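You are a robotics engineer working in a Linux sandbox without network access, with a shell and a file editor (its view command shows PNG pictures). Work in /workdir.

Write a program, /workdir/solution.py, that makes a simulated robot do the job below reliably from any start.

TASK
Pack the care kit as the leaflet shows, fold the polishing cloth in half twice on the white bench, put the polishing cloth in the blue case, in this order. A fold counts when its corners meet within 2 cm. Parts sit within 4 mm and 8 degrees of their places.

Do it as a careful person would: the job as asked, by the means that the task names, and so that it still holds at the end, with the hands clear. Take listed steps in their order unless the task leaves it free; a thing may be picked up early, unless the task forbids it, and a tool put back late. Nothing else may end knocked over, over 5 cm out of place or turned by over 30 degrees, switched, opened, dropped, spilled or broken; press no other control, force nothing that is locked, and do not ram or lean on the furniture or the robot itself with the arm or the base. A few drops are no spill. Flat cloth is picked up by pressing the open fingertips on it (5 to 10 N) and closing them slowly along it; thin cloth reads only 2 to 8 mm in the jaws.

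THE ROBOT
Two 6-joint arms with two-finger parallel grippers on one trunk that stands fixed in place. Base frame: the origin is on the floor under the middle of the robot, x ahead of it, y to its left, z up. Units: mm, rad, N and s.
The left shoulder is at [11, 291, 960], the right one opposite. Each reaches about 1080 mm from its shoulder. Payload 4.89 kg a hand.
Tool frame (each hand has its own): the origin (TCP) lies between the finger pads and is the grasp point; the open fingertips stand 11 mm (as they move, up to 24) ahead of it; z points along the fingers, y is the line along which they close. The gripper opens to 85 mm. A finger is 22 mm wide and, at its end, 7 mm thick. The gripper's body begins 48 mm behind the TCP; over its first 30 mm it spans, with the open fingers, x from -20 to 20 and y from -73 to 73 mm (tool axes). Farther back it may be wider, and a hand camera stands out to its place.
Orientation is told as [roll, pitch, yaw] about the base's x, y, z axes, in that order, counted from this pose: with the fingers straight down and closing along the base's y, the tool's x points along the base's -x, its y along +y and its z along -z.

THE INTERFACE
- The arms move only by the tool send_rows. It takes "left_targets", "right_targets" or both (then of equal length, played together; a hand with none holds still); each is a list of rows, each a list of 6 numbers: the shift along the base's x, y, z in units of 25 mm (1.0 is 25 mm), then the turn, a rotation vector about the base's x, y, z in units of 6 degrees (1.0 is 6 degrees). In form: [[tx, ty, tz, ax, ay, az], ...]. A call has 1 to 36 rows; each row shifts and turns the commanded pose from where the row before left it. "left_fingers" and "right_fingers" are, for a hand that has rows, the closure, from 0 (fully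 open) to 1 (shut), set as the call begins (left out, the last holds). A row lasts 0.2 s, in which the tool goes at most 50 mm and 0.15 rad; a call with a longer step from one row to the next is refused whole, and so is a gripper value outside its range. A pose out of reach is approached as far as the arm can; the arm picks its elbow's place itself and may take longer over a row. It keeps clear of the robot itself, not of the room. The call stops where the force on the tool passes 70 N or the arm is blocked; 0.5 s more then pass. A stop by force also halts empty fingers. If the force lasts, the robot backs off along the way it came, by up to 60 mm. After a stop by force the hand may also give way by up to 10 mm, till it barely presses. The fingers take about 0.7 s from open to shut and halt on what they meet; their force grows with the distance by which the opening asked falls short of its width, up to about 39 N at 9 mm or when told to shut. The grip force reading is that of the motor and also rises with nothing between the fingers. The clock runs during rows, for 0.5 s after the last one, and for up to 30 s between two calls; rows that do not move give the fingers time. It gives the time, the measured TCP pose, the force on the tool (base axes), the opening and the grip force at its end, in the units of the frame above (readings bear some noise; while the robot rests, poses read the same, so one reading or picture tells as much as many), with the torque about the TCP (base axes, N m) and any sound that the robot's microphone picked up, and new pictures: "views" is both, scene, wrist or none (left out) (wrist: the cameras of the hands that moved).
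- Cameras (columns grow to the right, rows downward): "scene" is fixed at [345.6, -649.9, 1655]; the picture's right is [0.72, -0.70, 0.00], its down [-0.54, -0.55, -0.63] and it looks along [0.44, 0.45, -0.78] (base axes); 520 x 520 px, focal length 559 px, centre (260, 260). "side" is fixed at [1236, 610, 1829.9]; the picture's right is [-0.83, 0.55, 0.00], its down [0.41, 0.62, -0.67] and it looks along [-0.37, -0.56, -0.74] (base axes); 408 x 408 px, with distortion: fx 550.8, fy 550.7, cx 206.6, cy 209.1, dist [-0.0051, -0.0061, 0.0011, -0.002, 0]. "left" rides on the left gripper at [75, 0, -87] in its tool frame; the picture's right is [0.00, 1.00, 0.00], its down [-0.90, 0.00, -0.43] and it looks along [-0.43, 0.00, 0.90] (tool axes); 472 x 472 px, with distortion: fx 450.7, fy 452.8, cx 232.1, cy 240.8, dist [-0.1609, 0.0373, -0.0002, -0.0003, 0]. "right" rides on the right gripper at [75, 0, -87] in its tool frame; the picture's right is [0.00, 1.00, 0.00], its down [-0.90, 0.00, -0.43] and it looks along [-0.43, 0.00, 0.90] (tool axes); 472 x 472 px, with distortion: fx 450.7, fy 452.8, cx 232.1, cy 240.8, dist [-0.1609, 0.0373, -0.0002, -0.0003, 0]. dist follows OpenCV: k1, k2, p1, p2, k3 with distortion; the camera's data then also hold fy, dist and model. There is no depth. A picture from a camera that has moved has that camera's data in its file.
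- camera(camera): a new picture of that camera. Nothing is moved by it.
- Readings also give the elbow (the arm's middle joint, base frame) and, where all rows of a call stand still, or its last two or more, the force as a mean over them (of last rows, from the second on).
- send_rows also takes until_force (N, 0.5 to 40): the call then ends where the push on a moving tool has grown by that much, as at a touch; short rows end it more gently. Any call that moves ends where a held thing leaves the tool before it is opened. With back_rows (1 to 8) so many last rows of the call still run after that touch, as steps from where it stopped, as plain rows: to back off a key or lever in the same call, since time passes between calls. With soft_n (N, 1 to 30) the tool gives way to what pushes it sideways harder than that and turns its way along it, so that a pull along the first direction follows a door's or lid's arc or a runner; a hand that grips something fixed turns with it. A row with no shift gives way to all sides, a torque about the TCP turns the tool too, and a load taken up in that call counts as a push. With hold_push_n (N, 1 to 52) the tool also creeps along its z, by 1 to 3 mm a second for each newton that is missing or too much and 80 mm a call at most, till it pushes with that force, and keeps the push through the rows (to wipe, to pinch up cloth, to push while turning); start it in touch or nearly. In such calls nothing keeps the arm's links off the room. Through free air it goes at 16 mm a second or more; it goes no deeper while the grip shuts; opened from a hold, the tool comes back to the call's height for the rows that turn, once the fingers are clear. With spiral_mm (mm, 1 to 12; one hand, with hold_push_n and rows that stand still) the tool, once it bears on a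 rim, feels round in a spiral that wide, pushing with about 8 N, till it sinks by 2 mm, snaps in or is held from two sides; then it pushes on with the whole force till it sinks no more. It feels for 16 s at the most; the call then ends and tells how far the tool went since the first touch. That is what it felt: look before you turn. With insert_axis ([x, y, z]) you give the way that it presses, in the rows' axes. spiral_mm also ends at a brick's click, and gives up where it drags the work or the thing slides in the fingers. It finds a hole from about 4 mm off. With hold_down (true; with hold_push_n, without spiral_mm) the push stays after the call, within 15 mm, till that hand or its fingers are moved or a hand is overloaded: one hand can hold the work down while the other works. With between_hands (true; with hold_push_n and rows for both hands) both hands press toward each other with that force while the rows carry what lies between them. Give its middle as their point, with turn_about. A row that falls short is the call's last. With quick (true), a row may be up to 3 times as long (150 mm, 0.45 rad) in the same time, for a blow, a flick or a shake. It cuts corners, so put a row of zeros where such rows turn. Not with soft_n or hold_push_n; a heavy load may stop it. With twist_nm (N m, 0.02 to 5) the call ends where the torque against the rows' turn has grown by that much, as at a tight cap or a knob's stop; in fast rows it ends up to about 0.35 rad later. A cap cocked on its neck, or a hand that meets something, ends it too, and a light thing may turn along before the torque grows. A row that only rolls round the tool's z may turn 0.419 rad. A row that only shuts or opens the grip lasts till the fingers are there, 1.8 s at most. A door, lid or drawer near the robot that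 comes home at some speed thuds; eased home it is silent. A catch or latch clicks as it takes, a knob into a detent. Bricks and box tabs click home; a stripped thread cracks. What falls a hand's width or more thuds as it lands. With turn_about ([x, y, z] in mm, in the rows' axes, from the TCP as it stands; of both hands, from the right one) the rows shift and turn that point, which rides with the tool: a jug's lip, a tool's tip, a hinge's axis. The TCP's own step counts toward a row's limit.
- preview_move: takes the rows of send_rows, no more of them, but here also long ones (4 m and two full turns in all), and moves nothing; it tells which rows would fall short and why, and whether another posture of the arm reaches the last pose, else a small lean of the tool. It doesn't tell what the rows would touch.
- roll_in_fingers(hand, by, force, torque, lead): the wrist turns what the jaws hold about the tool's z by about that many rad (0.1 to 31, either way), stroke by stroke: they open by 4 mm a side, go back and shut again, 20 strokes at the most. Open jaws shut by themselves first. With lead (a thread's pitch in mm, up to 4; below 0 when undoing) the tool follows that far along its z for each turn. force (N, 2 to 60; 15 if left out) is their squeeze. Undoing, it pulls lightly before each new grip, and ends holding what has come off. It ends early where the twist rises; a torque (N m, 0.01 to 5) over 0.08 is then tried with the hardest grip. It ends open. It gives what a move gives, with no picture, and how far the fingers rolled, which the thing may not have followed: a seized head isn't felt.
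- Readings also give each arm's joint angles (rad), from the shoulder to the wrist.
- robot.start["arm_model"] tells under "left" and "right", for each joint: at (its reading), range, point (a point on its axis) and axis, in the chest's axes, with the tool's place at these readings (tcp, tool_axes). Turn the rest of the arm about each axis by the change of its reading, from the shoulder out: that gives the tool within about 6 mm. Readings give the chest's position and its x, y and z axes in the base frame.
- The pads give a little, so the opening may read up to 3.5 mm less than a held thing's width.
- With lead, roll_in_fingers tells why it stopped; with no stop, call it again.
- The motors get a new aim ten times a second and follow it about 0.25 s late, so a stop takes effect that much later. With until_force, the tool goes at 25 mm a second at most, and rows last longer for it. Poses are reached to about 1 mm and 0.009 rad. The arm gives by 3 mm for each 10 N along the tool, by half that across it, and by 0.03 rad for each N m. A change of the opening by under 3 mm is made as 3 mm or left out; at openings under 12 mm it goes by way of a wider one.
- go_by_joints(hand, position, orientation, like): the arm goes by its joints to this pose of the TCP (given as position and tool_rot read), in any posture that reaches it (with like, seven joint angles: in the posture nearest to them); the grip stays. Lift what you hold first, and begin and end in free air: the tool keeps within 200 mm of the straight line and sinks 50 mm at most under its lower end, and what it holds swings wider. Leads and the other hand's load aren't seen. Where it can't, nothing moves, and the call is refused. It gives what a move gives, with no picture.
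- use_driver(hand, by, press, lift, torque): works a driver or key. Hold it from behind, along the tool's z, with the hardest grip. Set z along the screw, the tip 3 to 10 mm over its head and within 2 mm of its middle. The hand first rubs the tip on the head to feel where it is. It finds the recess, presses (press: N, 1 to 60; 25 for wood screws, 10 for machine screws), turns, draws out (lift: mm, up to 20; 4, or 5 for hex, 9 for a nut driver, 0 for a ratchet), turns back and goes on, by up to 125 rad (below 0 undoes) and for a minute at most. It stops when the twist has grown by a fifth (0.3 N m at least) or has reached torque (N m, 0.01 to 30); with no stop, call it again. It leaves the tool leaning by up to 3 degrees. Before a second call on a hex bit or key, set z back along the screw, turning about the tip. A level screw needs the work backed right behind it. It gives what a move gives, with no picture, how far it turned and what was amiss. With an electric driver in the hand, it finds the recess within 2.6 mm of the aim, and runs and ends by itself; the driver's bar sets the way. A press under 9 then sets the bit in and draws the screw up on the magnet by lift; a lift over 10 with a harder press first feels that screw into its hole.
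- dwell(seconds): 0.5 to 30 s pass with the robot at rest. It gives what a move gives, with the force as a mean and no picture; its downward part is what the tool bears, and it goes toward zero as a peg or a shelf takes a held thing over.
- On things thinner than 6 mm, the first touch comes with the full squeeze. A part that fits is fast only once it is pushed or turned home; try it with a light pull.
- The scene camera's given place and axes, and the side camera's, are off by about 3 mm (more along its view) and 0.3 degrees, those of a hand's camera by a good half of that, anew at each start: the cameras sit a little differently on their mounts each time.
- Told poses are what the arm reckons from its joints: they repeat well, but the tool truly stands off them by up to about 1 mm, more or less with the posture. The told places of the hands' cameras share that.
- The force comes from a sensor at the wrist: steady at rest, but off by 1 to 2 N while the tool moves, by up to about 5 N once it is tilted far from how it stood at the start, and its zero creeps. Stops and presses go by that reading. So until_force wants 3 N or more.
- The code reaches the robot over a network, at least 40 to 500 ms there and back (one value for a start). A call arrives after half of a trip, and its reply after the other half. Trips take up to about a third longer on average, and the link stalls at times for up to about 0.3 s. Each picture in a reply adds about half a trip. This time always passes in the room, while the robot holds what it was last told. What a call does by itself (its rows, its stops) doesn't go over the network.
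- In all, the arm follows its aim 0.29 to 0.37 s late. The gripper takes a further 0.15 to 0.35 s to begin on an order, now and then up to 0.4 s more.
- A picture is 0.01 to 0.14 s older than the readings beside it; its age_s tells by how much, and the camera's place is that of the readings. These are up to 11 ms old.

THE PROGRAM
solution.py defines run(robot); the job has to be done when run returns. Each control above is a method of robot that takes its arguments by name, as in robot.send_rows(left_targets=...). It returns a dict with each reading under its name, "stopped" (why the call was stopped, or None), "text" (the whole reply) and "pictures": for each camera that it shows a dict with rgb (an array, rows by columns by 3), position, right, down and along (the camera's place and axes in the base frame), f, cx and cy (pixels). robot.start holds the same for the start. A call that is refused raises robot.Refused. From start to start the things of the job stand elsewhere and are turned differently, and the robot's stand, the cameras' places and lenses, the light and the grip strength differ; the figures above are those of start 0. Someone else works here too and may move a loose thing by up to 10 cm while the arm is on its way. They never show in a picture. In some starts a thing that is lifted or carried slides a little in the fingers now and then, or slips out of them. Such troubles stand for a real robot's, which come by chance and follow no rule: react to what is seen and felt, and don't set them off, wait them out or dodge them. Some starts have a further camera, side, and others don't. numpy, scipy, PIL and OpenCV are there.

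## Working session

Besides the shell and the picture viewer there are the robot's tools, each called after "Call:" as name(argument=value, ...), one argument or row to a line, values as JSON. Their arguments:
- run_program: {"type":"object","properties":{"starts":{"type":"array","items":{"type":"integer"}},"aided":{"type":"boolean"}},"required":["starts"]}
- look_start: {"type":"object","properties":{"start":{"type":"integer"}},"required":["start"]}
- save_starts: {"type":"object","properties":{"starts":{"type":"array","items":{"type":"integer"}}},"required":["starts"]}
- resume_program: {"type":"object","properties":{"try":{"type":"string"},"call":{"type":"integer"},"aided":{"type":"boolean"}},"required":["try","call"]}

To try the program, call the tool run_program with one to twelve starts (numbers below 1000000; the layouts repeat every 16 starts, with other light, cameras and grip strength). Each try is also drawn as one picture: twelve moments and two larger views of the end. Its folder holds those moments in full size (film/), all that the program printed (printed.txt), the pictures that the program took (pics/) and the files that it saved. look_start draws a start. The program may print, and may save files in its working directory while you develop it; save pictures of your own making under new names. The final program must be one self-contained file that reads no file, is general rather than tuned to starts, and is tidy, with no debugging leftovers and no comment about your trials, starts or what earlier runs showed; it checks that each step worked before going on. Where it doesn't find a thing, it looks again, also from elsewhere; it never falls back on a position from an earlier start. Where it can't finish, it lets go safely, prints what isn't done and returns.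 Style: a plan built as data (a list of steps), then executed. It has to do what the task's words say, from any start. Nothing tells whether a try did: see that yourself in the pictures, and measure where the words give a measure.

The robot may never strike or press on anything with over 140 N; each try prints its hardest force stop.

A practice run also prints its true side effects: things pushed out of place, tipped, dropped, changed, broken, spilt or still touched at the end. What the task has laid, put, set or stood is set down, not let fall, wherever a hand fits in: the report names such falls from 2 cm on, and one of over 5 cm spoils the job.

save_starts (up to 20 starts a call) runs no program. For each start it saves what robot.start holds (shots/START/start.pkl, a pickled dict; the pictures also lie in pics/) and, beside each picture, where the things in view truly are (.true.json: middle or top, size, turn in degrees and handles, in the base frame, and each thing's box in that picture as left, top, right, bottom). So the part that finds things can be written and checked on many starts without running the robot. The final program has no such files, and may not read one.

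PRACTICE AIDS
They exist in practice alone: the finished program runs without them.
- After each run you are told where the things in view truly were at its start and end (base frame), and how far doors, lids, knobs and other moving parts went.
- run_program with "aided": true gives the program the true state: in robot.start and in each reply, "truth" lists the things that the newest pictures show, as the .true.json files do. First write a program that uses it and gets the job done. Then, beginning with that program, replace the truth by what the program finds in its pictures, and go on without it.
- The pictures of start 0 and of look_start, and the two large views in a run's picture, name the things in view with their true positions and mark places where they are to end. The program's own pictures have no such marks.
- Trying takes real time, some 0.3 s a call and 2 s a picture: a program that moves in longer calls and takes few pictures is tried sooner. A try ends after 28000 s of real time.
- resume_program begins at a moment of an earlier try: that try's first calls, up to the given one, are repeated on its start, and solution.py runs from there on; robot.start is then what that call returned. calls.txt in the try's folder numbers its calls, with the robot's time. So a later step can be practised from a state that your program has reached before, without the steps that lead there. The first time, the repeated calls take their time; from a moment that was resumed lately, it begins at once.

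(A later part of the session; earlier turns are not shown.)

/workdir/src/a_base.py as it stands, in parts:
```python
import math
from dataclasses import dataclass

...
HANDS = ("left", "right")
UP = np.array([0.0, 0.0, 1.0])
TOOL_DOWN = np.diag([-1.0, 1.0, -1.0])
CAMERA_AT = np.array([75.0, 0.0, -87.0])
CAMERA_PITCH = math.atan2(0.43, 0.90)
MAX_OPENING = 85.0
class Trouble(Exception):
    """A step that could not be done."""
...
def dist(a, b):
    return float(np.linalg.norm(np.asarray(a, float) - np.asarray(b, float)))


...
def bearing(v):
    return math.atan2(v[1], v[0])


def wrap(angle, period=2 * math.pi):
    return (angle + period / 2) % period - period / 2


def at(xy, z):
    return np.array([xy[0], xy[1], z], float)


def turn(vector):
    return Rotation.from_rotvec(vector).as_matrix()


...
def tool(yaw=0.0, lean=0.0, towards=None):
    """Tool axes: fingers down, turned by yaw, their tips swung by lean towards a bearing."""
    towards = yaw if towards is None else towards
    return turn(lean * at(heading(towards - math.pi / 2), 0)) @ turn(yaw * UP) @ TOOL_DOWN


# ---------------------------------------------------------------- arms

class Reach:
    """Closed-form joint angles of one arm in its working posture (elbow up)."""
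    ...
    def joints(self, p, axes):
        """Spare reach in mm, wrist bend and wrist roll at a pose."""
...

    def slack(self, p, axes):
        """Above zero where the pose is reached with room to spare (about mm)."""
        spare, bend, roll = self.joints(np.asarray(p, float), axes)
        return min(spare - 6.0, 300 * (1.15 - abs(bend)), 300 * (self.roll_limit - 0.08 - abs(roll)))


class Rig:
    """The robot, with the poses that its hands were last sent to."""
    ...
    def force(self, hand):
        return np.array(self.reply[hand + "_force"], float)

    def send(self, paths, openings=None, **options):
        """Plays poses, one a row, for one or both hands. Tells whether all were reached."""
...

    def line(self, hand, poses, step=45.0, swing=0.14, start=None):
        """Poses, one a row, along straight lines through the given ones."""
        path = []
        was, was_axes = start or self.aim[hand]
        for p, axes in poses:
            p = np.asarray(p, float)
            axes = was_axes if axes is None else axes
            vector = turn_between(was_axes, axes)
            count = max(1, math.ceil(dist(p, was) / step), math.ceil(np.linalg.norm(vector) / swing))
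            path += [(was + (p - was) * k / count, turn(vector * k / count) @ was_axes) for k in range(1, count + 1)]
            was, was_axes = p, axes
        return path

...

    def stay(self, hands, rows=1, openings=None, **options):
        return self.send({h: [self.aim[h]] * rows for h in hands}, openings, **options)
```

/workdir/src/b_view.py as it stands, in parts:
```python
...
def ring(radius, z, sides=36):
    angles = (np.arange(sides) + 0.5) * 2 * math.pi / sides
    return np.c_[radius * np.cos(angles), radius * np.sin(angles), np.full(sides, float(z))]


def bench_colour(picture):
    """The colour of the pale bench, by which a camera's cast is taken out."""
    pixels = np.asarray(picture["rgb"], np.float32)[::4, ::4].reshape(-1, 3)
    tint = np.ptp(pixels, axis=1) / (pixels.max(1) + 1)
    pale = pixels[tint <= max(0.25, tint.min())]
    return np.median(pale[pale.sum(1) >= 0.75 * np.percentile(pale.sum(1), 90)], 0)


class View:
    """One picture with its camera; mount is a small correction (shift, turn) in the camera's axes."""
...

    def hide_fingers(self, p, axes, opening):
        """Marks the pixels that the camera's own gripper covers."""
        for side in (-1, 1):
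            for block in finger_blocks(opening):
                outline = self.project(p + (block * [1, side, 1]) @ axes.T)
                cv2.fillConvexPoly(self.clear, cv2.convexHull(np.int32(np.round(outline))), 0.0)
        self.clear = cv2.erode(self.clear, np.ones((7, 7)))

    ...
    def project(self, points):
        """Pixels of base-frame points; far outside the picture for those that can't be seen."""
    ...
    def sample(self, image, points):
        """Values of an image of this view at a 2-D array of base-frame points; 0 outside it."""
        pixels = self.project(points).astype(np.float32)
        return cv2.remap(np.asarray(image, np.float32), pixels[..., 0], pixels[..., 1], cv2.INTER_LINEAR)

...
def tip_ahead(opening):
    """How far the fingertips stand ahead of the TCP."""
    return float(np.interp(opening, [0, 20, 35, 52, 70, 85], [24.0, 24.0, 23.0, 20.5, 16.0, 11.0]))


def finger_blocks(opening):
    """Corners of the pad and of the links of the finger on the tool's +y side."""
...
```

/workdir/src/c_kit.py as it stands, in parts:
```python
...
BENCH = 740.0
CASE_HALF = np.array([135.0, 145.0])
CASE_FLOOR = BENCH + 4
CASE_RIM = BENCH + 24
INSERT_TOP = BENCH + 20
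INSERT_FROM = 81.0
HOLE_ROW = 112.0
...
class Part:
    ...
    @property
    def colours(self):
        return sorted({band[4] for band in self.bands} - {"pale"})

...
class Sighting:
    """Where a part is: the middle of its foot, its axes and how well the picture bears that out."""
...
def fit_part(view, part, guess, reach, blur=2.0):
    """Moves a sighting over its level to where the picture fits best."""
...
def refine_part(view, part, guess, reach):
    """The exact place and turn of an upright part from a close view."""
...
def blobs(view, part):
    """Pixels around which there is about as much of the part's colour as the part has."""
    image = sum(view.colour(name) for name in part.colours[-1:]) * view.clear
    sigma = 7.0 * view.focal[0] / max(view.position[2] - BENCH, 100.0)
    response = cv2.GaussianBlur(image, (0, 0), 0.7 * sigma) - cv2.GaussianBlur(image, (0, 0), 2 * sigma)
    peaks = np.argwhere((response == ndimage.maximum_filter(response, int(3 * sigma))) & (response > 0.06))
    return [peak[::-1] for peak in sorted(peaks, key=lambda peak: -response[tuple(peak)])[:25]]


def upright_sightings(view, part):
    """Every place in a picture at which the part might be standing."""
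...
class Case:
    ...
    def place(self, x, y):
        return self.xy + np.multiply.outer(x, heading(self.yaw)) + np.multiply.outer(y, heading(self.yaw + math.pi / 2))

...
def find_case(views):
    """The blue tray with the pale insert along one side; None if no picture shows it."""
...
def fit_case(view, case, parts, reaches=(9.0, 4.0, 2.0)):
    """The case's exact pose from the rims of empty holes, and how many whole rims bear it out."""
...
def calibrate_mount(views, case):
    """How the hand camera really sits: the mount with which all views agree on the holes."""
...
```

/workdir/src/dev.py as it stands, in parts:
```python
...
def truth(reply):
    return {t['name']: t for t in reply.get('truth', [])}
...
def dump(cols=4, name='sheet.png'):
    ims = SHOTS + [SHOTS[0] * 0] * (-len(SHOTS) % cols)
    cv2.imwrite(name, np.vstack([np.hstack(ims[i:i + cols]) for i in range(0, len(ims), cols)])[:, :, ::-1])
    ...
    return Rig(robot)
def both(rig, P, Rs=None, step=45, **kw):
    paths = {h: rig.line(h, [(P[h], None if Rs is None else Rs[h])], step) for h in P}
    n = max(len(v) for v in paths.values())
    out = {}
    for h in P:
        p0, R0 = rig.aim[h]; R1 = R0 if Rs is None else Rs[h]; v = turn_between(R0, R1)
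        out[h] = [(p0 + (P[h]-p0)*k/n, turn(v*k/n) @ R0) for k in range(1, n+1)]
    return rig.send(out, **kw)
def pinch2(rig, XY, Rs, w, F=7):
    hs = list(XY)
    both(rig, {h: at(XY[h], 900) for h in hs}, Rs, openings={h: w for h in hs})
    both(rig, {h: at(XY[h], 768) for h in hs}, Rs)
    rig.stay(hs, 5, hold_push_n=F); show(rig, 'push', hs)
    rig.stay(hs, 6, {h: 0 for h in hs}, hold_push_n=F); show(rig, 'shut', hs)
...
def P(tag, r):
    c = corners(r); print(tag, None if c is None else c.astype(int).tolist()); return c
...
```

View /workdir/v/a.png

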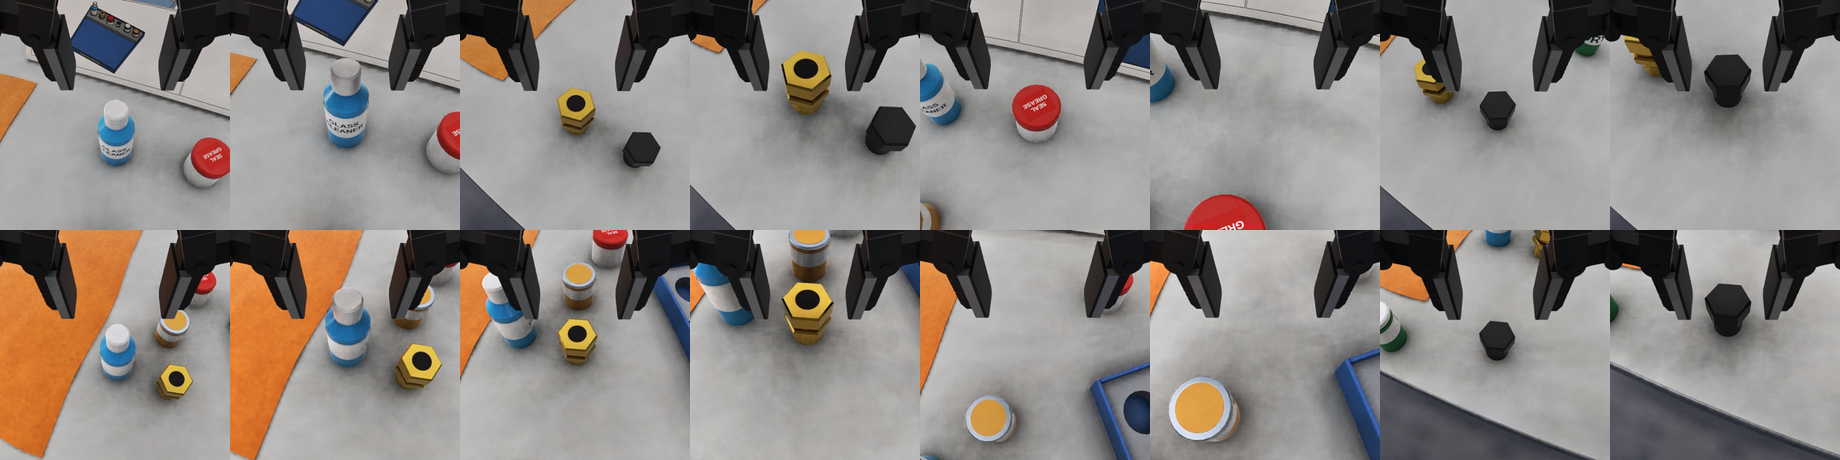

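```bash
cd /workdir && python3 - <<'E'
s=open('src/a_base.py').read()
a=s.index('    def line(self'); b=s.index('    def stay(')
s=s[:a]+'''    def sweep(self, hand, start, end):
        """The pose as a function of the way from 0 to 1, turning the way round that the wrist allows."""
        (tilt0, yaw0), (tilt1, yaw1) = tilt_and_yaw(start[1]), tilt_and_yaw(end[1])
        short = wrap(yaw1 - yaw0)

        def way(swing):
            return lambda t: (start[0] + t * (end[0] - start[0]),
                              turn(tilt0 + t * (tilt1 - tilt0)) @ turn((yaw0 + t * swing) * UP) @ TOOL_DOWN)

        rolls = [self.reach[hand].joints(*way(short)(t))[2] for t in np.linspace(0, 1, 7)]
        swing = short if np.abs(np.diff(rolls)).max() < math.pi else short - math.copysign(2 * math.pi, short)
        return way(swing), abs(swing) + dist(tilt0, tilt1)

    def glide(self, goals, step=45.0, openings=None, **options):
        """Moves one or both hands along straight lines, so that they arrive together."""
        goals = {h: (np.asarray(p, float), self.aim[h][1] if axes is None else axes) for h, (p, axes) in goals.items()}
        ways = {h: self.sweep(h, self.aim[h], goals[h]) for h in goals}
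        count = max(math.ceil(max(dist(goals[h][0], self.aim[h][0]) / step, ways[h][1] / 0.14, 0.5)) for h in goals)
        return self.send({h: [ways[h][0](k / count) for k in range(1, count + 1)] for h in goals}, openings, **options)

    def move(self, hand, p, axes=None, step=45.0, opening=None, **options):
        return self.glide({hand: (p, axes)}, step, None if opening is None else {hand: opening}, **options)

    def shift(self, hand, by, step=45.0, **options):
        return self.move(hand, self.aim[hand][0] + by, None, step, **options)

'''+s[b:]
s=s.replace('''

# ---------------------------------------------------------------- arms''','''

def tilt_and_yaw(axes):
    """Splits tool axes into a turn about the vertical and the tilt that follows it."""
    sideways = np.cross(-UP, axes[:, 2])
    tilt = sideways * math.atan2(np.linalg.norm(sideways), -axes[2, 2]) / max(np.linalg.norm(sideways), 1e-12)
    return tilt, bearing(-(turn(-tilt) @ axes)[:, 0])


def aimed(target, distance, yaw, lean):
    """The tool pose at which its camera looks at a point from a distance."""
    axes = tool(yaw, lean)
    sight = axes @ [-math.sin(CAMERA_PITCH), 0, math.cos(CAMERA_PITCH)]
    return np.asarray(target, float) - sight * distance - axes @ CAMERA_AT, axes


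# ---------------------------------------------------------------- arms''')
s=s.replace('''    def slack(self''','''    def outward(self, xy):
        """The bearing of a place as seen from the arm's base."""
        return bearing(np.asarray(xy)[:2] - (self.mirror @ self.base)[:2])

    def slack(self''')
open('src/a_base.py','w').write(s)

s=open('src/b_view.py').read()
a=s.index('    def hide_fingers'); b=s.index('    def colour')
s=s[:a]+'''    def hide(self, points, margin=3):
        """Marks the pixels that a convex body covers."""
        outline = cv2.convexHull(np.int32(np.round(self.project(points))))
        cv2.fillConvexPoly(self.clear, outline, 0.0)
        cv2.polylines(self.clear, [outline], True, 0.0, 2 * margin + 1)

    def hide_fingers(self, p, axes, opening):
        for side in (-1, 1):
            for block in finger_blocks(opening):
                self.hide(p + (block * [1, side, 1]) @ axes.T)

    def shows(self, point):
        return self.sample(self.clear, np.array([[point]]))[0, 0] > 0.99

'''+s[b:]
open('src/b_view.py','w').write(s)
s=open('src/c_kit.py').read()
s=s.replace('(response > 0.06)','(response > 0.015)')
open('src/c_kit.py','w').write(s)
s=open('src/dev.py').read()
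a=s.index('def both'); b=s.index('def pinch2')
s=s[:a]+'''def both(rig, P, Rs=None, step=45, **kw):
    return rig.glide({h: (P[h], None if Rs is None else Rs[h]) for h in P}, step, **kw)
'''+s[b:]
open('src/dev.py','w').write(s)
E
mv src/dev.py dev.py
cat > mk.sh <<'E'
#!/bin/bash
cat src/[a-e]_*.py dev.py $1 > solution.py; python3 -m py_compile solution.py; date
E
cat > src/d_pack.py <<'E'


# ---------------------------------------------------------------- what the robot knows

PACKER = "right"
TRAVEL = BENCH + 135
PARKED = {"left": np.array([400.0, 450.0, 1050.0]), "right": np.array([400.0, -480.0, 1050.0])}
LOOKOUTS = [(380, -430, 0.12), (360, -130, 0.12), (640, -110, 0.05), (660, -400, 0.0)]
FURTHER_LOOKOUTS = [(330, -280, -0.1), (520, -640, 0.0), (560, -260, 0.2), (480, 80, 0.05)]


class Cell:
    """The robot and what it has seen of the bench so far."""

    def __init__(self, robot):
        self.rig = Rig(robot)
        self.white = {}
        self.mount = {hand: np.zeros(6) for hand in HANDS}
        self.case = None
        self.parts = {}
        self.packed = []

    def look(self, camera):
        self.rig.reply = self.rig.robot.camera(camera=camera)
        picture = self.rig.reply["pictures"][camera]
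        white = self.white.setdefault(camera, bench_colour(picture))
        view = View(picture, white, self.mount.get(camera, np.zeros(6)))
        if camera in HANDS:
            view.hide_fingers(*self.rig.pose(camera), self.rig.opening(camera))
        return view

    def travel(self, hand, p, axes, opening=None):
        """Goes to a pose over the top of everything on the bench."""
        rig = self.rig
        if rig.aim[hand][0][2] < TRAVEL - 1:
            rig.move(hand, at(rig.aim[hand][0], TRAVEL))
        arrived = rig.move(hand, at(p, max(p[2], TRAVEL)), axes, opening=opening)
        return arrived and (p[2] >= TRAVEL or rig.move(hand, p, axes))

    def look_at(self, hand, target, distance, yaw=0.0, lean=0.0, opening=None):
        """A picture of a point; yaw counts from the outward direction, and the hand leans to reach."""
        reach = self.rig.reach[hand]
        for more in np.arange(0, 0.9, 0.1):
            p, axes = aimed(target, distance + 100 * more, reach.outward(target) + yaw, lean + more)
            if min(reach.slack(p, axes), reach.slack(at(p, max(p[2], TRAVEL)), axes)) > 0:
                break
            yaw *= 0.8
        self.travel(hand, p, axes, opening)
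        return self.look(hand)

    def ground(self, xy):
        """The height of what lies under points: the bench, or the case's floor, insert or rim."""
        local = self.case.local(xy)
        outside = (np.abs(local) - CASE_HALF).max(-1)
        return np.select([outside > 0, outside > -5, local[..., 1] > INSERT_FROM], [BENCH, CASE_RIM, INSERT_TOP], CASE_FLOOR)

    def seat(self, part):
        return Sighting(at(self.case.hole(part), CASE_FLOOR), turn(self.case.yaw * UP))

    def others(self, part):
        return [(other, self.seat(other) if other in self.packed else self.parts[other])
                for other in KIT if other is not part and (other in self.packed or other in self.parts)]

    def empty_holes(self):
        return [part for part in KIT if part not in self.packed]


def hide_part(view, part, sighting):
    for z0, r0, z1, r1, _, _ in part.bands:
        view.hide(sighting.foot + np.vstack([ring(r0 + 1, z0), ring(r1 + 1, z1)]) @ sighting.axes.T, 1)


def best_sighting(cell, views, part):
    """The place of a loose part on which the pictures agree best; None if they don't show it."""
    best = Sighting(None, None, 0.5)
    for view in views:
        for found in upright_sightings(view, part):
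            if cell.ground(found.foot) > BENCH and part.colours == ["black"] and found.score < 0.75:
                continue
            elsewhere = [fit_part(other, part, found, 8.0, 4.0).score for other in views
                         if other is not view and other.shows(found.foot + UP * part.height / 2)]
            found.score = 0.6 * found.score + 0.4 * max(elsewhere, default=0.5)
            best = max(best, found, key=lambda sighting: sighting.score)
    return best if best.foot is not None else None


def survey(cell, wanted):
    """Looks over the bench for the case and the loose parts, from more places if one is missing."""
    views = []
    for lookouts in (LOOKOUTS, FURTHER_LOOKOUTS):
        for x, y, lean in lookouts:
            cell.travel(PACKER, np.array([x, y, BENCH + 360.0]), tool(0, lean), MAX_OPENING)
            views.append(cell.look(PACKER))
        case = find_case(views)
        if case is None:
            continue
        if cell.case is None or dist(case.xy, cell.case.xy) > 12 or abs(wrap(case.yaw - cell.case.yaw)) > 0.08:
            cell.case = case
        found = {part: best_sighting(cell, views, part) for part in cell.empty_holes()}
        cell.parts = {part: sighting for part, sighting in found.items() if sighting}
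        if all(part in cell.parts for part in wanted):
            break
    if cell.case is None:
        raise Trouble("the blue case was not found")


def calibrate(cell):
    """Looks at the row of holes from all round, for its exact place and for the camera's mount."""
    for _ in range(3):
        middle = at(cell.case.place(0, HOLE_ROW), INSERT_TOP)
        views = [cell.look_at(PACKER, middle, distance, yaw, lean) for yaw, distance, lean in
                 ((-1.5, 300, -0.1), (-1.5, 215, 0), (0, 215, 0), (1.5, 215, 0), (1.5, 300, -0.1))]
        result = calibrate_mount(views, cell.case)
        if result:
            cell.mount[PACKER], cell.case = result
            return
        survey(cell, [])
    raise Trouble("the holes of the case were not found")


def follow_case(cell):
    """Finds the case anew, near where it was."""
    for yaw in (0.0, 0.9, -0.9):
        rough = find_case([cell.look_at(PACKER, at(cell.case.xy, BENCH), 480, yaw, -0.2)])
        if rough is None:
            continue
        holes = cell.empty_holes() or KIT
        view = cell.look_at(PACKER, at(rough.hole(holes[len(holes) // 2]), INSERT_TOP), 260, yaw, -0.2)
        case, support = fit_case(view, rough, holes)
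        if support > 0.5:
            cell.case = case
            return
    raise Trouble("the blue case was lost from sight")


# ---------------------------------------------------------------- holding a part

@dataclass
class Grip:
    """A held part's foot and axes in the tool frame."""
    foot: np.ndarray
    axes: np.ndarray

    @classmethod
    def between(cls, pose, sighting):
        return cls(pose[1].T @ (sighting.foot - pose[0]), pose[1].T @ sighting.axes)

    def part_at(self, pose):
        return Sighting(pose[0] + pose[1] @ self.foot, pose[1] @ self.axes)

    def tool_for(self, sighting):
        axes = sighting.axes @ self.axes.T
        return sighting.foot - axes @ self.foot, axes


@lru_cache
def hand_points(opening):
    """Points on the fingers, the gripper's body and its camera, in the tool frame."""
    def box(*spans):
        return np.stack(np.meshgrid(*[np.linspace(a, b, n) for a, b, n in spans]), -1).reshape(-1, 3)

    inner, tip = opening / 2, tip_ahead(opening)
    finger = np.vstack([box((-11, 11, 5), (inner, inner + 8, 2), (tip - 36, tip, 5)),
                        box((-16, 16, 5), (inner + 3, inner + 26, 4), (-48, tip - 40, 3))])
    return np.vstack([finger, finger * [1, -1, 1], box((-36, 36, 7), (-36, 36, 7), (-110, -50, 2)),
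                      box((-20, 20, 4), (-73, 73, 13), (-78, -48, 2)), box((40, 102, 6), (-26, 26, 5), (-115, -66, 3)),
                      box((-72, -40, 3), (-16, 16, 3), (-115, -70, 2))])


def clearance(cell, part, points):
    """The least gap between points and the bench, the case and the other parts."""
    local = cell.case.local(points)
    outside = (np.abs(local) - CASE_HALF).max(-1)
    z = points[:, 2]
    gaps = [z - BENCH + 4, np.maximum(np.abs(outside + 2.5) - 2.5, z - CASE_RIM + 2), np.maximum(outside, z - CASE_FLOOR + 4),
            np.maximum(np.maximum(outside, INSERT_FROM - local[:, 1]), z - INSERT_TOP + 2)]
    for other, sighting in cell.others(part):
        own = (points - sighting.foot) @ sighting.axes
        gaps.append(np.maximum(np.hypot(own[:, 0], own[:, 1]) - other.radius,
                               np.abs(own[:, 2] - other.height / 2) - other.height / 2))
    return float(np.min(gaps))


def pose_cost(cell, part, pose, opening):
    """How awkward a pose of the packing hand is; infinite if out of reach or too close to something."""
    reach, (p, axes) = cell.rig.reach[PACKER], pose
    if min(reach.slack(p, axes), reach.slack(at(p, TRAVEL + 20), axes)) < 0:
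        return math.inf
    gap = clearance(cell, part, p + hand_points(opening) @ axes.T)
    return math.inf if gap < 1.5 else 12 / gap + 0.25 * reach.joints(p, axes)[2] ** 2


def grasp_pose(part, sighting, yaw, lean):
    """The tool around an upright part, the lower edge of its fingertips at the part's grasp height."""
    axes = tool(yaw, lean)
    height = part.tips + 11 * abs(math.sin(lean)) + (tip_ahead(part.width) - 10) * 0 + 8 * math.cos(lean)
    return sighting.foot + UP * height - axes[:, 2] * (tip_ahead(part.width) - 8), axes


def turned_seats(cell, part):
    """The ways in which a part may sit in its hole, each with a price for straying from the leaflet."""
    seat = cell.seat(part)
    if part.hexagonal:
        turns = [(k * math.pi / 3, 0.0) for k in range(6)]
    elif part.symmetry == 1:
        turns = [(0.0, 0.0), (math.pi, 20.0)]
    else:
        turns = [(k * math.pi / 12, 0.0) for k in range(24)]
    return [(Sighting(seat.foot, turn(angle * UP) @ seat.axes), price) for angle, price in turns]


def best_placing(cell, part, grip, goals):
    """The cost and the goal of the easiest way to set a held part down."""
    return min(((price + pose_cost(cell, part, grip.tool_for(goal), part.width + 8), goal) for goal, price in goals),
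               key=lambda option: option[0])


def plan_grasp(cell, part, sighting, goals):
    """The yaw, lean and opening with which to take an upright part to one of the goals; None if none will do."""
    yaws = sighting.yaw + (np.arange(6) * math.pi / 3 + math.pi / 6 if part.hexagonal else np.arange(24) * math.pi / 12)
    for lean in (0.0, 0.12, 0.24, 0.36, 0.5):
        options = []
        for yaw in yaws:
            pose = grasp_pose(part, sighting, yaw, lean)
            cost, opening = min((pose_cost(cell, part, pose, part.width + spare) + price, part.width + spare)
                                for spare, price in ((18, 0.0), (10, 1.0)))
            if cost < math.inf:
                options.append((cost + best_placing(cell, part, Grip.between(pose, sighting), goals)[0], yaw, lean, opening))
        if options and min(options)[0] < math.inf:
            return min(options)[1:]
    return None


def approach_part(cell, part):
    """A close look at a loose part and its neighbours; searches for it if it is no longer there."""
    for attempt in range(4):
        if part in cell.parts:
            guess = cell.parts[part]
            view = cell.look_at(PACKER, guess.foot + UP * 15, 240, 0.0, 0.05, MAX_OPENING)
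            close = refine_part(view, part, guess, 25.0)
            if close.score > 0.5:
                for other in cell.empty_holes():
                    near = [found for found in upright_sightings(view, other) if found.score > 0.65]
                    if near:
                        cell.parts[other] = max(near, key=lambda found: found.score)
                cell.parts[part] = close
                return close
            del cell.parts[part]
            if attempt == 0:
                found = best_sighting(cell, [cell.look_at(PACKER, guess.foot, 420, yaw, 0.1) for yaw in (-0.4, 0.4)], part)
                if found:
                    cell.parts[part] = found
                    continue
        survey(cell, [part])
    raise Trouble(f"the {part.name} was not found")


def take(cell, part, sighting, yaw, lean, opening):
    """Closes the fingers on an upright part. Gives the grip, or None if the part was not where it had been."""
    rig = cell.rig
    rise = UP * (part.height - part.tips + 14)
    p, axes = grasp_pose(part, sighting, yaw, lean)
    cell.travel(PACKER, p + rise, axes, opening)
    close = refine_part(cell.look(PACKER), part, sighting, 6.0)
    dbg('pre', close.foot - sighting.foot, close.score, np.degrees(wrap(close.yaw - sighting.yaw, math.pi / 3)))
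    if close.score < 0.45 or dist(close.foot, sighting.foot) > 5:
        return None
    if part.hexagonal:
        yaw += wrap(close.yaw - sighting.yaw, math.pi / 3)
    p, axes = grasp_pose(part, close, yaw, lean)
    rig.move(PACKER, p + rise * 0.8, axes)
    if not rig.move(PACKER, p, axes, 5.0, until_force=6.0):
        rig.shift(PACKER, rise)
        return None
    last = fit_part(cell.look(PACKER), part, close, 5.0)
    dbg('at', last.foot - close.foot, last.score, rig.pose(PACKER)[0] - p)
    if last.score < 0.4 or dist(last.foot, close.foot) > 3:
        return None
    rig.stay([PACKER], 1, {PACKER: 0.0})
    dbg('width', rig.opening(PACKER) - part.width, rig.reply['right_gripper_force'], rig.force(PACKER))
    if not -4.5 < rig.opening(PACKER) - part.width < 1.5:
        rig.stay([PACKER], 1, {PACKER: opening})
        return None
    grip = Grip.between(rig.pose(PACKER), Sighting((last.foot + close.foot) / 2, close.axes))
    grip.foot[1] = 0.0
    return grip


def holds(cell, part):
    return cell.rig.opening(PACKER) > part.width - 8


def carry(cell, part, grip, goal, above):
    """Takes a held part, no higher than needed, to a height above a goal. Tells whether it is still held."""
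    rig = cell.rig
    start, end = rig.aim[PACKER], grip.tool_for(goal)
    body = np.vstack([hand_points(part.width), grip.foot + ring(part.radius + 4, 0, 12) @ grip.axes.T])
    offset = start[0][2] - grip.part_at(start).foot[2]
    for level in np.arange(CASE_RIM + 14, BENCH + 130, 8.0):
        ends = (at(start[0], level + offset), start[1]), (at(end[0], level + offset), end[1])
        way = rig.sweep(PACKER, *ends)[0]
        if all(clearance(cell, part, p + body @ axes.T) > 11 for p, axes in map(way, np.linspace(0, 1, 40))):
            break
    for p, axes in (*ends, (end[0] + UP * above, end[1])):
        rig.move(PACKER, p, axes, 30.0)
        dbg('carry', rig.reply['stopped'], rig.opening(PACKER))
        if not holds(cell, part):
            return False
    return True


def steer(cell, grip, foot):
    """Brings the foot of a held part to a point, trimming off what the arm falls short by."""
    rig = cell.rig
    for _ in range(3):
        error = foot - grip.part_at(rig.pose(PACKER)).foot
        dbg('steer', error)
        if np.hypot(*error[:2]) < 0.25 and abs(error[2]) < 1.5:
            break
        rig.shift(PACKER, error, 15.0)


def insert(cell, part, grip):
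    """Lowers a held part into its hole. Tells whether it went down to the floor."""
    rig = cell.rig
    view = cell.look(PACKER)
    held = grip.part_at(rig.pose(PACKER))
    seen = fit_part(view, part, held, 10.0)
    dbg('held', rig.pose(PACKER)[1].T @ (seen.foot - held.foot), seen.score)
    dev_held(cell, part, grip, view)
    for other, sighting in cell.others(part) + [(part, seen)]:
        hide_part(view, other, sighting)
    case, support = fit_case(view, cell.case, cell.empty_holes(), (3.0, 2.0))
    dbg('hole', case.hole(part) - cell.case.hole(part), support)
    hole = case.hole(part) if support > 0.3 else cell.case.hole(part)
    steer(cell, grip, at(hole, INSERT_TOP + 4))
    depth = lambda: grip.part_at(rig.pose(PACKER)).foot[2] - CASE_FLOOR
    rig.shift(PACKER, -UP * (depth() + 2), 2.5, until_force=4.0)
    dbg('down', depth(), rig.reply['stopped'], rig.force(PACKER))
    if depth() > 4:
        rig.stay([PACKER], 4, hold_push_n=9.0, spiral_mm=4.0, insert_axis=[0, 0, -1])
        dbg('spiral', depth(), rig.reply['text'][:400])
    return depth() < 4


def release(cell, part):
    rig = cell.rig
    rig.stay([PACKER], 1, {PACKER: part.width + 8})
    rig.shift(PACKER, UP * (part.height - part.tips + 10), 12.0)


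def is_seated(cell, part):
    seat = cell.seat(part)
    view = cell.look_at(PACKER, seat.foot + UP * 30, 220, 0.0, 0.0, MAX_OPENING)
    seen = refine_part(view, part, seat, 8.0)
    dbg('seated', seen.foot - seat.foot, seen.score, np.degrees(wrap(seen.yaw - seat.yaw, math.pi / 3)))
    return True


def pack(cell, part):
    """Puts one part into its hole and checks that it sits there."""
    for _ in range(6):
        sighting = approach_part(cell, part)
        plan = plan_grasp(cell, part, sighting, turned_seats(cell, part))
        dbg(part.name, sighting.foot, sighting.score, plan)
        if plan is None:
            raise Trouble("no grasp")
        grip = take(cell, part, sighting, *plan)
        if grip is None:
            continue
        goal = best_placing(cell, part, grip, turned_seats(cell, part))[1]
        if not carry(cell, part, grip, goal, INSERT_TOP - CASE_FLOOR + 26):
            dbg('LOST', cell.rig.reply['text'][:300]); dev_truth(cell, part)
            continue
        if not insert(cell, part, grip):
            raise Trouble("not in")
        release(cell, part)
        if is_seated(cell, part):
            cell.packed.append(part)
            return
    raise Trouble(f"the {part.name} is not in its hole")
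E
sed -i 's/^from dataclasses import dataclass$/from dataclasses import dataclass\nfrom functools import lru_cache/' src/a_base.py
cat >> dev.py <<'E'
np.set_printoptions(precision=2, suppress=True, linewidth=200)
LOG = []
def dbg(*a):
    LOG.append(' '.join(('%.2f' % x if isinstance(x, (float, np.floating)) else str(np.round(x, 2).tolist()) if isinstance(x, (np.ndarray, tuple)) else str(x)) for x in a))
    open('log.txt', 'a').write(LOG[-1] + '\n')
def dev_truth(cell, part):
    dbg('   truth', str(truth(cell.rig.robot.camera(camera='scene')).get(part.name)))
HELD = []
def dev_held(cell, part, grip, view):
    t = truth(cell.rig.reply).get(part.name)
    if t:
        held = grip.part_at(cell.rig.pose(PACKER))
        dbg('   truly held off', np.array(t['centre']) - held.foot - held.axes[:, 2] * t['size'][2] / 2, 'tilt', t['tilt'])
    HELD.append((part.name, cell.rig.reply['pictures'][PACKER], cell.white[PACKER], cell.mount[PACKER], cell.rig.pose(PACKER), cell.rig.opening(PACKER), grip.foot, grip.axes, t))
    pickle.dump(HELD, open('held.pkl', 'wb'))
E
cat > e12.py <<'E'
def run(robot):
    cell = Cell(robot)
    cell.rig.move('left', PARKED['left'], tool())
    try:
        survey(cell, KIT); calibrate(cell)
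        for part in KIT: pack(cell, part)
    except Trouble as e:
        print('TROUBLE', e)
    cell.travel(PACKER, PARKED[PACKER], tool())
E
./mk.sh e12.py
```

```text
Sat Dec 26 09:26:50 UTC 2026
```

Call:
run_program(
  starts=[16,19],
  aided=true,
)

```text
start 16: the program crashed; ended at 4 s after 3 calls; force stops 0; side effects: none; picture: runs/014_start16/film.png
truly, at the start (base frame, mm): care case middle [815.0, -401.0, 752.0], turned -85.0 degrees; glass cleaner bottle middle [970.0, -164.0, 778.0], turned -120.0 degrees; brass gland middle [699.0, -196.0, 759.0], turned -137.0 degrees; grease tub middle [870.0, -186.0, 758.0], turned 66.0 degrees; stopping plug middle [612.0, -363.0, 754.0], turned 4.0 degrees; drying capsule middle [622.0, -228.0, 761.0], turned 98.0 degrees; touch-up paint pot middle [768.0, -155.0, 758.0], turned 46.0 degrees; polishing cloth middle [798.0, 104.0, 741.0], its own corners [[606.0, 265.0, 741.0], [640.0, -77.0, 741.0], [980.0, -50.0, 741.0], [947.0, 291.0, 741.0]], 100% lying open; white bench top [907.0, -50.0, 740.0], turned -90.0 degrees; blue case top [784.0, -404.0, 744.0], turned -85.0 degrees
truly, at the end (base frame, mm): care case middle [815.0, -401.0, 752.0], turned -85.0 degrees; glass cleaner bottle middle [970.0, -164.0, 778.0], turned -120.0 degrees; brass gland middle [699.0, -196.0, 759.0], turned -137.0 degrees; grease tub middle [870.0, -186.0, 758.0], turned 66.0 degrees; stopping plug middle [612.0, -363.0, 754.0], turned 4.0 degrees; drying capsule middle [622.0, -228.0, 761.0], turned 98.0 degrees; touch-up paint pot middle [768.0, -155.0, 758.0], turned 46.0 degrees; polishing cloth middle [798.0, 104.0, 741.0], its own corners [[606.0, 265.0, 741.0], [640.0, -77.0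, 741.0], [980.0, -50.0, 741.0], [947.0, 291.0, 741.0]], 100% lying open; white bench top [907.0, -50.0, 740.0], turned -90.0 degrees; blue case top [784.0, -404.0, 744.0], turned -85.0 degrees
Traceback (most recent call last):
  File "solution.py", line 1101, in run
    survey(cell, KIT); calibrate(cell)
    ~~~~~~^^^^^^^^^^^
  File "solution.py", line 707, in survey
    views.append(cell.look(PACKER))
                 ~~~~~~~~~^^^^^^^^
  File "solution.py", line 643, in look
    view.hide_fingers(*self.rig.pose(camera), self.rig.opening(camera))
                       ~~~~~~~~~~~~~^^^^^^^^
  File "solution.py", line 133, in pose
    rpy = self.reply[hand + "_tool_rot"]
          ~~~~~~~~~~^^^^^^^^^^^^^^^^^^^^
KeyError: 'right_tool_rot'

start 19: the program crashed; ended at 4 s after 3 calls; force stops 0; side effects: none; picture: runs/014_start19/film.png
truly, at the start (base frame, mm): care case middle [621.0, -248.0, 752.0], turned -96.0 degrees; glass cleaner bottle middle [788.0, -36.0, 778.0], turned -177.0 degrees; brass gland middle [409.0, -29.0, 759.0], turned 172.0 degrees; grease tub middle [500.0, -20.0, 758.0], turned -145.0 degrees; stopping plug middle [607.0, -19.0, 754.0], turned -3.0 degrees; drying capsule middle [714.0, 9.0, 761.0], turned 92.0 degrees; touch-up paint pot middle [683.0, -54.0, 758.0], turned -74.0 degrees; polishing cloth middle [621.0, 279.0, 741.0], its own corners [[446.0, 458.0, 741.0], [446.0, 115.0, 741.0], [787.0, 107.0, 741.0], [788.0, 451.0, 741.0]], 100% lying open; white bench top [757.0, 100.0, 740.0], turned -90.0 degrees; blue case top [590.0, -244.0, 744.0], turned -96.0 degrees; box of glass cleaner middle [1035.0, -515.0, 785.0], turned -89.0 degrees
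truly, at the end (base frame, mm): care case middle [621.0, -248.0, 752.0], turned -96.0 degrees; glass cleaner bottle middle [788.0, -36.0, 778.0], turned -177.0 degrees; brass gland middle [409.0, -29.0, 759.0], turned 172.0 degrees; grease tub middle [500.0, -20.0, 758.0], turned -145.0 degrees; stopping plug middle [607.0, -19.0, 754.0], turned -3.0 degrees; drying capsule middle [714.0, 9.0, 761.0], turned 92.0 degrees; touch-up paint pot middle [683.0, -54.0, 758.0], turned -74.0 degrees; polishing cloth middle [621.0, 279.0, 741.0], its own corners [[446.0, 458.0, 741.0], [446.0, 115.0, 741.0], [787.0, 107.0, 741.0], [788.0, 451.0, 741.0]], 100% lying open; white bench top [757.0, 100.0, 740.0], turned -90.0 degrees; blue case top [590.0, -244.0, 744.0], turned -96.0 degrees
Traceback (most recent call last):
  File "solution.py", line 1101, in run
    survey(cell, KIT); calibrate(cell)
    ~~~~~~^^^^^^^^^^^
  File "solution.py", line 707, in survey
    views.append(cell.look(PACKER))
                 ~~~~~~~~~^^^^^^^^
  File "solution.py", line 643, in look
    view.hide_fingers(*self.rig.pose(camera), self.rig.opening(camera))
                       ~~~~~~~~~~~~~^^^^^^^^
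  File "solution.py", line 133, in pose
    rpy = self.reply[hand + "_tool_rot"]
          ~~~~~~~~~~^^^^^^^^^^^^^^^^^^^^
KeyError: 'right_tool_rot'
```

```bash
cd /workdir && python3 - <<'E'
s=open('src/d_pack.py').read()
s=s.replace('''        self.rig.reply = self.rig.robot.camera(camera=camera)
        picture = self.rig.reply["pictures"][camera]
''','''        if camera in HANDS:
            self.rig.stay([camera], views="wrist")
            picture = self.rig.reply["pictures"][camera]
        else:
            picture = self.rig.robot.camera(camera=camera)["pictures"][camera]
''')
open('src/d_pack.py','w').write(s)
E
./mk.sh e12.py
```

```text
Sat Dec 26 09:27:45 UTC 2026
```

Call:
run_program(
  starts=[16,19],
  aided=true,
)

```text
start 16: the program ran to its end; ended at 252 s after 165 calls; force stops 0; side effects: none; picture: runs/015_start16/film.png
truly, at the start (base frame, mm): care case middle [815.0, -401.0, 752.0], turned -85.0 degrees; glass cleaner bottle middle [970.0, -164.0, 778.0], turned -120.0 degrees; brass gland middle [699.0, -196.0, 759.0], turned -137.0 degrees; grease tub middle [870.0, -186.0, 758.0], turned 66.0 degrees; stopping plug middle [612.0, -363.0, 754.0], turned 4.0 degrees; drying capsule middle [622.0, -228.0, 761.0], turned 98.0 degrees; touch-up paint pot middle [768.0, -155.0, 758.0], turned 46.0 degrees; polishing cloth middle [798.0, 104.0, 741.0], its own corners [[606.0, 265.0, 741.0], [640.0, -77.0, 741.0], [980.0, -50.0, 741.0], [947.0, 291.0, 741.0]], 100% lying open; white bench top [907.0, -50.0, 740.0], turned -90.0 degrees; blue case top [784.0, -404.0, 744.0], turned -85.0 degrees
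truly, at the end (base frame, mm): care case middle [815.0, -401.0, 752.0], turned -85.0 degrees; glass cleaner bottle middle [917.0, -284.0, 782.0], turned -130.0 degrees; brass gland middle [920.0, -327.0, 763.0], turned 154.0 degrees; grease tub middle [925.0, -370.0, 762.0], turned -84.0 degrees; stopping plug middle [929.0, -413.0, 758.0], turned -26.0 degrees; drying capsule middle [933.0, -456.0, 765.0], turned 72.0 degrees; touch-up paint pot middle [935.0, -499.0, 762.0], turned -9.0 degrees; polishing cloth middle [798.0, 104.0, 741.0], its own corners [[606.0, 265.0, 741.0], [640.0, -77.0, 741.0], [980.0, -50.0, 741.0], [947.0, 291.0, 741.0]], 100% lying open; white bench top [907.0, -50.0, 740.0], turned -90.0 degrees; blue case top [784.0, -404.0, 744.0], turned -85.0 degrees

start 19: the program ran to its end; ended at 215 s after 155 calls; force stops 0; side effects: none; picture: runs/015_start19/film.png
truly, at the start (base frame, mm): care case middle [621.0, -248.0, 752.0], turned -96.0 degrees; glass cleaner bottle middle [788.0, -36.0, 778.0], turned -177.0 degrees; brass gland middle [409.0, -29.0, 759.0], turned 172.0 degrees; grease tub middle [500.0, -20.0, 758.0], turned -145.0 degrees; stopping plug middle [607.0, -19.0, 754.0], turned -3.0 degrees; drying capsule middle [714.0, 9.0, 761.0], turned 92.0 degrees; touch-up paint pot middle [683.0, -54.0, 758.0], turned -74.0 degrees; polishing cloth middle [621.0, 279.0, 741.0], its own corners [[446.0, 458.0, 741.0], [446.0, 115.0, 741.0], [787.0, 107.0, 741.0], [788.0, 451.0, 741.0]], 100% lying open; white bench top [757.0, 100.0, 740.0], turned -90.0 degrees; blue case top [590.0, -244.0, 744.0], turned -96.0 degrees; box of glass cleaner middle [1035.0, -515.0, 785.0], turned -89.0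 degrees
truly, at the end (base frame, mm): care case middle [621.0, -248.0, 752.0], turned -96.0 degrees; glass cleaner bottle middle [744.0, -154.0, 782.0], turned 176.0 degrees; brass gland middle [739.0, -196.0, 763.0], turned 83.0 degrees; grease tub middle [735.0, -238.0, 762.0], turned -96.0 degrees; stopping plug middle [729.0, -282.0, 758.0], turned -97.0 degrees; drying capsule middle [725.0, -324.0, 765.0], turned 100.0 degrees; touch-up paint pot middle [719.0, -366.0, 762.0], turned -65.0 degrees; polishing cloth middle [621.0, 279.0, 741.0], its own corners [[446.0, 458.0, 741.0], [446.0, 115.0, 741.0], [787.0, 107.0, 741.0], [788.0, 451.0, 741.0]], 100% lying open; white bench top [757.0, 100.0, 740.0], turned -90.0 degrees; blue case top [590.0, -244.0, 744.0], turned -96.0 degrees
```

```bash
cd /workdir; cat runs/015_start16/log.txt; echo; cat runs/015_start19/log.txt
```

```text
glass cleaner bottle [970.28, -163.56, 740.0] 0.87 [0.26, 0.24, 48.0]
pre [-0.03, 0.01, 0.0] 0.85 0.00
at [0.53, 0.0, 0.0] 0.76 [-0.03, 1.39, -0.08]
width 0.00 22.20 [-0.2, -1.6, 1.0]
carry None 30.00
carry None 30.00
carry None 30.00
held [-0.78, 0.47, 0.19] 0.66
   truly held off [-1.06, 0.34, 0.51] tilt 0
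hole [-0.72, -0.18] 2.23
steer [-0.66, -1.17, -21.49]
steer [-0.37, 0.43, -0.7]
steer [-0.06, 0.13, -0.29]
down -0.10 stopped in row 9 (right hand): the force on the tool changed by as much as was asked; the commanded pose now lies on the row's line, as far along as the tool got [0.5, -0.1, 0.5]
seated [-1.06, 0.65, 0.0] 0.65 0.00
brass gland [699.1, -196.07, 740.0] 0.83 [0.21, 0.0, 44.0]
pre [10.5, 13.79, 0.0] 0.00 1.43
brass gland [693.89, -122.58, 740.0] 0.81 [0.11, 0.0, 44.0]
pre [-0.4, 0.03, 0.0] 0.84 1.30
at [0.23, -0.13, 0.0] 0.66 [0.21, 0.94, -0.4]
width 0.00 21.80 [0.3, 0.1, 1.4]
carry None 26.00
carry None 26.00
carry None 26.00
held [0.21, -0.11, -0.0] 0.55
   truly held off [-0.56, -0.2, -0.41] tilt 1
hole [-0.38, 0.1] 0.57
steer [-0.38, -1.36, -21.41]
steer [0.12, -0.06, -0.31]
down 0.01 stopped in row 9 (right hand): the force on the tool changed by as much as was asked; the commanded pose now lies on the row's line, as far along as the tool got [0.5, 0.1, 0.6]
seated [-0.94, 0.39, 0.0] 0.73 -0.50
grease tub [870.22, -185.61, 740.0] 0.88 [1.4, 0.0, 54.0]
pre [-0.25, 0.19, 0.0] 0.83 0.00
at [0.01, -0.37, 0.0] 0.82 [-0.17, -0.38, -0.05]
width 0.00 22.00 [0.3, -0.5, 0.8]
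carry None 36.00
carry None 36.00
carry None 36.00
held [0.69, 0.03, 0.01] 0.76
   truly held off [0.37, 0.61, -0.4] tilt 0
hole [-0.31, 0.25] 1.43
steer [0.3, -0.28, -22.4]
steer [-0.0, 0.22, 0.3]
down 0.10 stopped in row 9 (right hand): the force on the tool changed by as much as was asked; the commanded pose now lies on the row's line, as far along as the tool got [0.3, -0.5, 0.9]
seated [-0.08, 0.81, 0.0] 0.80 0.29
stopping plug [611.49, -362.6, 740.0] 0.93 [5.84, 0.0, 41.0]
pre [0.07, -0.05, 0.0] 0.94 -0.41
at [0.13, -0.3, 0.0] 0.89 [0.04, -0.85, 0.9]
width 0.20 21.50 [0.0, -0.4, 0.9]
carry None 23.20
carry None 23.20
carry None 23.20
held [-0.26, -0.1, 0.0] 0.70
   truly held off [-0.06, 0.35, -0.1] tilt 1
hole [0.03, 0.04] 0.65
steer [0.65, 0.43, -22.6]
steer [-0.45, -0.27, 0.5]
steer [0.35, 0.53, -0.9]
down -0.00 stopped in row 9 (right hand): the force on the tool changed by as much as was asked; the commanded pose now lies on the row's line, as far along as the tool got [-0.6, 0.0, 1.2]
seated [0.23, 0.12, 0.0] 0.71 -0.28
drying capsule [622.0, -227.62, 740.0] 0.85 [6.02, 0.0, 44.0]
pre [-0.01, -0.29, 0.0] 0.81 0.00
at [0.39, -0.15, 0.0] 0.73 [-0.19, -0.19, 0.5]
width 0.00 22.10 [-0.1, -0.4, 0.6]
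carry None 26.00
carry None 26.00
carry None 26.00
held [0.02, 0.1, 0.0] 0.71
   truly held off [-0.32, 0.61, -0.0] tilt 0
hole [0.04, 0.11] 0.85
steer [0.87, -0.16, -22.0]
steer [-0.61, -0.1, -0.2]
steer [0.19, 0.6, -0.3]
down 0.20 None [-1.0, -0.2, 3.9]
seated [0.45, 0.11, 0.0] 0.44 0.00
touch-up paint pot [768.02, -155.11, 740.0] 0.92 [0.26, 0.0, 47.5]
pre [-0.14, 0.03, 0.0] 0.92 0.00
at [0.27, -0.2, 0.0] 0.90 [-0.58, 0.38, 0.83]
width 0.00 21.50 [-0.3, -0.7, 0.1]
carry None 29.50
carry None 29.50
carry None 29.50
held [-0.43, -0.17, 0.0] 0.87
   truly held off [-0.43, 0.39, 0.69] tilt 1
hole [0.23, -0.12] 0.55
steer [0.4, -0.38, -22.31]
steer [-0.4, 0.42, -0.01]
steer [0.2, -0.58, 0.19]
down -0.19 stopped in row 10 (right hand): the force on the tool changed by as much as was asked; the commanded pose now lies on the row's line, as far along as the tool got [0.3, -0.7, 1.0]
seated [-0.12, -0.54, 0.0] 0.71 0.00

glass cleaner bottle [787.87, -35.33, 740.0] 0.88 [0.26, 0.0, 48.0]
pre [-0.27, -0.44, 0.0] 0.90 0.00
at [0.14, 0.52, 0.0] 0.85 [0.2, 1.07, 0.17]
width -0.30 20.10 [0.2, -0.4, 0.8]
carry None 29.70
carry None 29.70
carry None 29.70
held [-0.64, 0.17, 0.0] 0.80
   truly held off [-0.01, -0.04, 0.8] tilt 0
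hole [0.15, 0.29] 2.17
steer [-0.38, -0.38, -21.2]
steer [-0.18, 0.42, -0.6]
steer [0.82, -0.48, -0.4]
down -0.30 stopped in row 9 (right hand): the force on the tool changed by as much as was asked; the commanded pose now lies on the row's line, as far along as the tool got [0.2, 0.1, 0.9]
seated [0.34, -0.01, 0.0] 0.68 0.00
brass gland [409.19, -28.77, 740.0] 0.68 [0.39, 0.0, 44.0]
pre [0.09, 0.03, 0.0] 0.87 0.24
at [0.05, 0.06, 0.0] 0.76 [0.62, 0.74, 0.4]
width -0.10 21.00 [0.0, -0.3, 0.3]
carry None 25.90
carry None 25.90
carry None 25.90
held [-0.32, 0.43, -0.0] 0.60
   truly held off [0.18, 0.26, -1.1] tilt 0
hole [0.38, 0.21] 0.60
steer [0.37, -0.87, -22.1]
steer [-0.73, 0.53, -0.3]
steer [0.17, -0.07, -0.1]
down 0.40 stopped in row 9 (right hand): the force on the tool changed by as much as was asked; the commanded pose now lies on the row's line, as far along as the tool got [-0.2, -0.1, 1.0]
seated [0.39, 0.42, 0.0] 0.62 -0.12
grease tub [499.72, -19.88, 740.0] 0.85 [0.09, 0.0, 54.0]
pre [0.05, -0.18, 0.0] 0.82 -1.00
at [-0.02, 0.1, 0.0] 0.81 [-0.17, 0.86, 0.35]
width 0.00 21.00 [0.1, -0.2, 1.1]
carry None 36.00
carry None 36.00
carry None 36.00
held [-0.12, -0.22, -0.0] 0.67
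   truly held off [0.44, 0.56, -0.2] tilt 0
hole [0.08, 0.23] 2.27
steer [0.63, -0.27, -22.2]
steer [0.03, 0.03, -0.3]
down 0.10 stopped in row 9 (right hand): the force on the tool changed by as much as was asked; the commanded pose now lies on the row's line, as far along as the tool got [0.4, 0.1, 0.5]
seated [0.76, 0.58, 0.0] 0.78 0.35
stopping plug [606.6, -19.99, 740.0] 0.90 [0.46, 0.0, 41.0]
pre [0.21, 0.22, 0.0] 0.93 0.44
at [0.05, 0.01, 0.0] 0.92 [0.29, -0.43, 0.8]
width 0.10 20.40 [0.5, 0.1, 0.4]
carry None 23.10
carry None 23.10
carry None 23.10
held [-0.41, -0.53, -0.0] 0.69
   truly held off [-0.45, -0.2, -0.1] tilt 0
hole [-0.05, 0.19] 0.68
steer [-0.25, 0.14, -22.6]
steer [0.55, -0.76, -0.1]
steer [-0.45, 0.04, -0.2]
down -0.00 stopped in row 9 (right hand): the force on the tool changed by as much as was asked; the commanded pose now lies on the row's line, as far along as the tool got [0.1, -0.1, 0.8]
seated [0.23, -0.15, 0.0] 0.66 -0.07
drying capsule [713.83, 9.19, 740.0] 0.65 [0.52, 0.0, 44.0]
pre [-0.31, -0.11, 0.0] 0.75 0.00
at [0.34, 0.21, 0.0] 0.80 [0.18, 0.12, 0.2]
width -0.10 21.00 [-0.1, 0.1, 0.2]
carry None 25.90
carry None 25.90
carry None 25.90
held [-0.26, 0.14, 0.0] 0.75
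   truly held off [-0.51, -0.26, 0.2] tilt 0
hole [0.02, 0.15] 1.60
steer [0.02, 0.33, -22.8]
steer [0.35, -0.0, 0.4]
steer [0.22, 0.13, 0.2]
down 0.10 stopped in row 9 (right hand): the force on the tool changed by as much as was asked; the commanded pose now lies on the row's line, as far along as the tool got [0.4, 0.0, 0.6]
seated [0.48, 0.71, 0.0] 0.27 0.00
touch-up paint pot [683.2, -54.07, 740.0] 0.90 [0.52, 0.0, 47.5]
pre [-0.15, -0.35, 0.0] 0.92 0.00
at [0.24, 0.38, 0.0] 0.91 [-0.55, -0.49, 0.13]
width -0.50 20.80 [0.3, -0.3, 0.7]
carry None 29.00
carry None 29.00
carry None 29.00
held [-0.22, 0.02, -0.0] 0.86
   truly held off [0.44, 0.07, 0.4] tilt 1
hole [-0.08, 0.18] 0.55
steer [0.21, 1.01, -21.6]
steer [0.14, -0.65, 0.2]
steer [-0.36, 1.05, 0.1]
down -0.20 stopped in row 9 (right hand): the force on the tool changed by as much as was asked; the commanded pose now lies on the row's line, as far along as the tool got [0.4, 0.1, 0.4]
seated [-0.34, 0.89, 0.0] 0.65 0.00
```

```bash
cd /workdir && python3 - <<'E'
s=open('src/d_pack.py').read()
s=s.replace('''    for _ in range(3):
        error = foot - grip''','''    for _ in range(2):
        error = foot - grip''').replace("< 0.25 and abs(error[2])","< 0.6 and abs(error[2])").replace("        dbg('steer', error)\n","")
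s=s.replace("        dbg('carry', rig.reply['stopped'], rig.opening(PACKER))\n","        if rig.reply['stopped']: dbg('carry', rig.reply['stopped'], rig.opening(PACKER))\n")
s=s.replace("dbg('down', depth(), rig.reply['stopped'], rig.force(PACKER))","dbg('down', depth(), bool(rig.reply['stopped']), rig.force(PACKER))")
open('src/d_pack.py','w').write(s)
E
./mk.sh e12.py
```

```text
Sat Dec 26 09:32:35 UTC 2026
```

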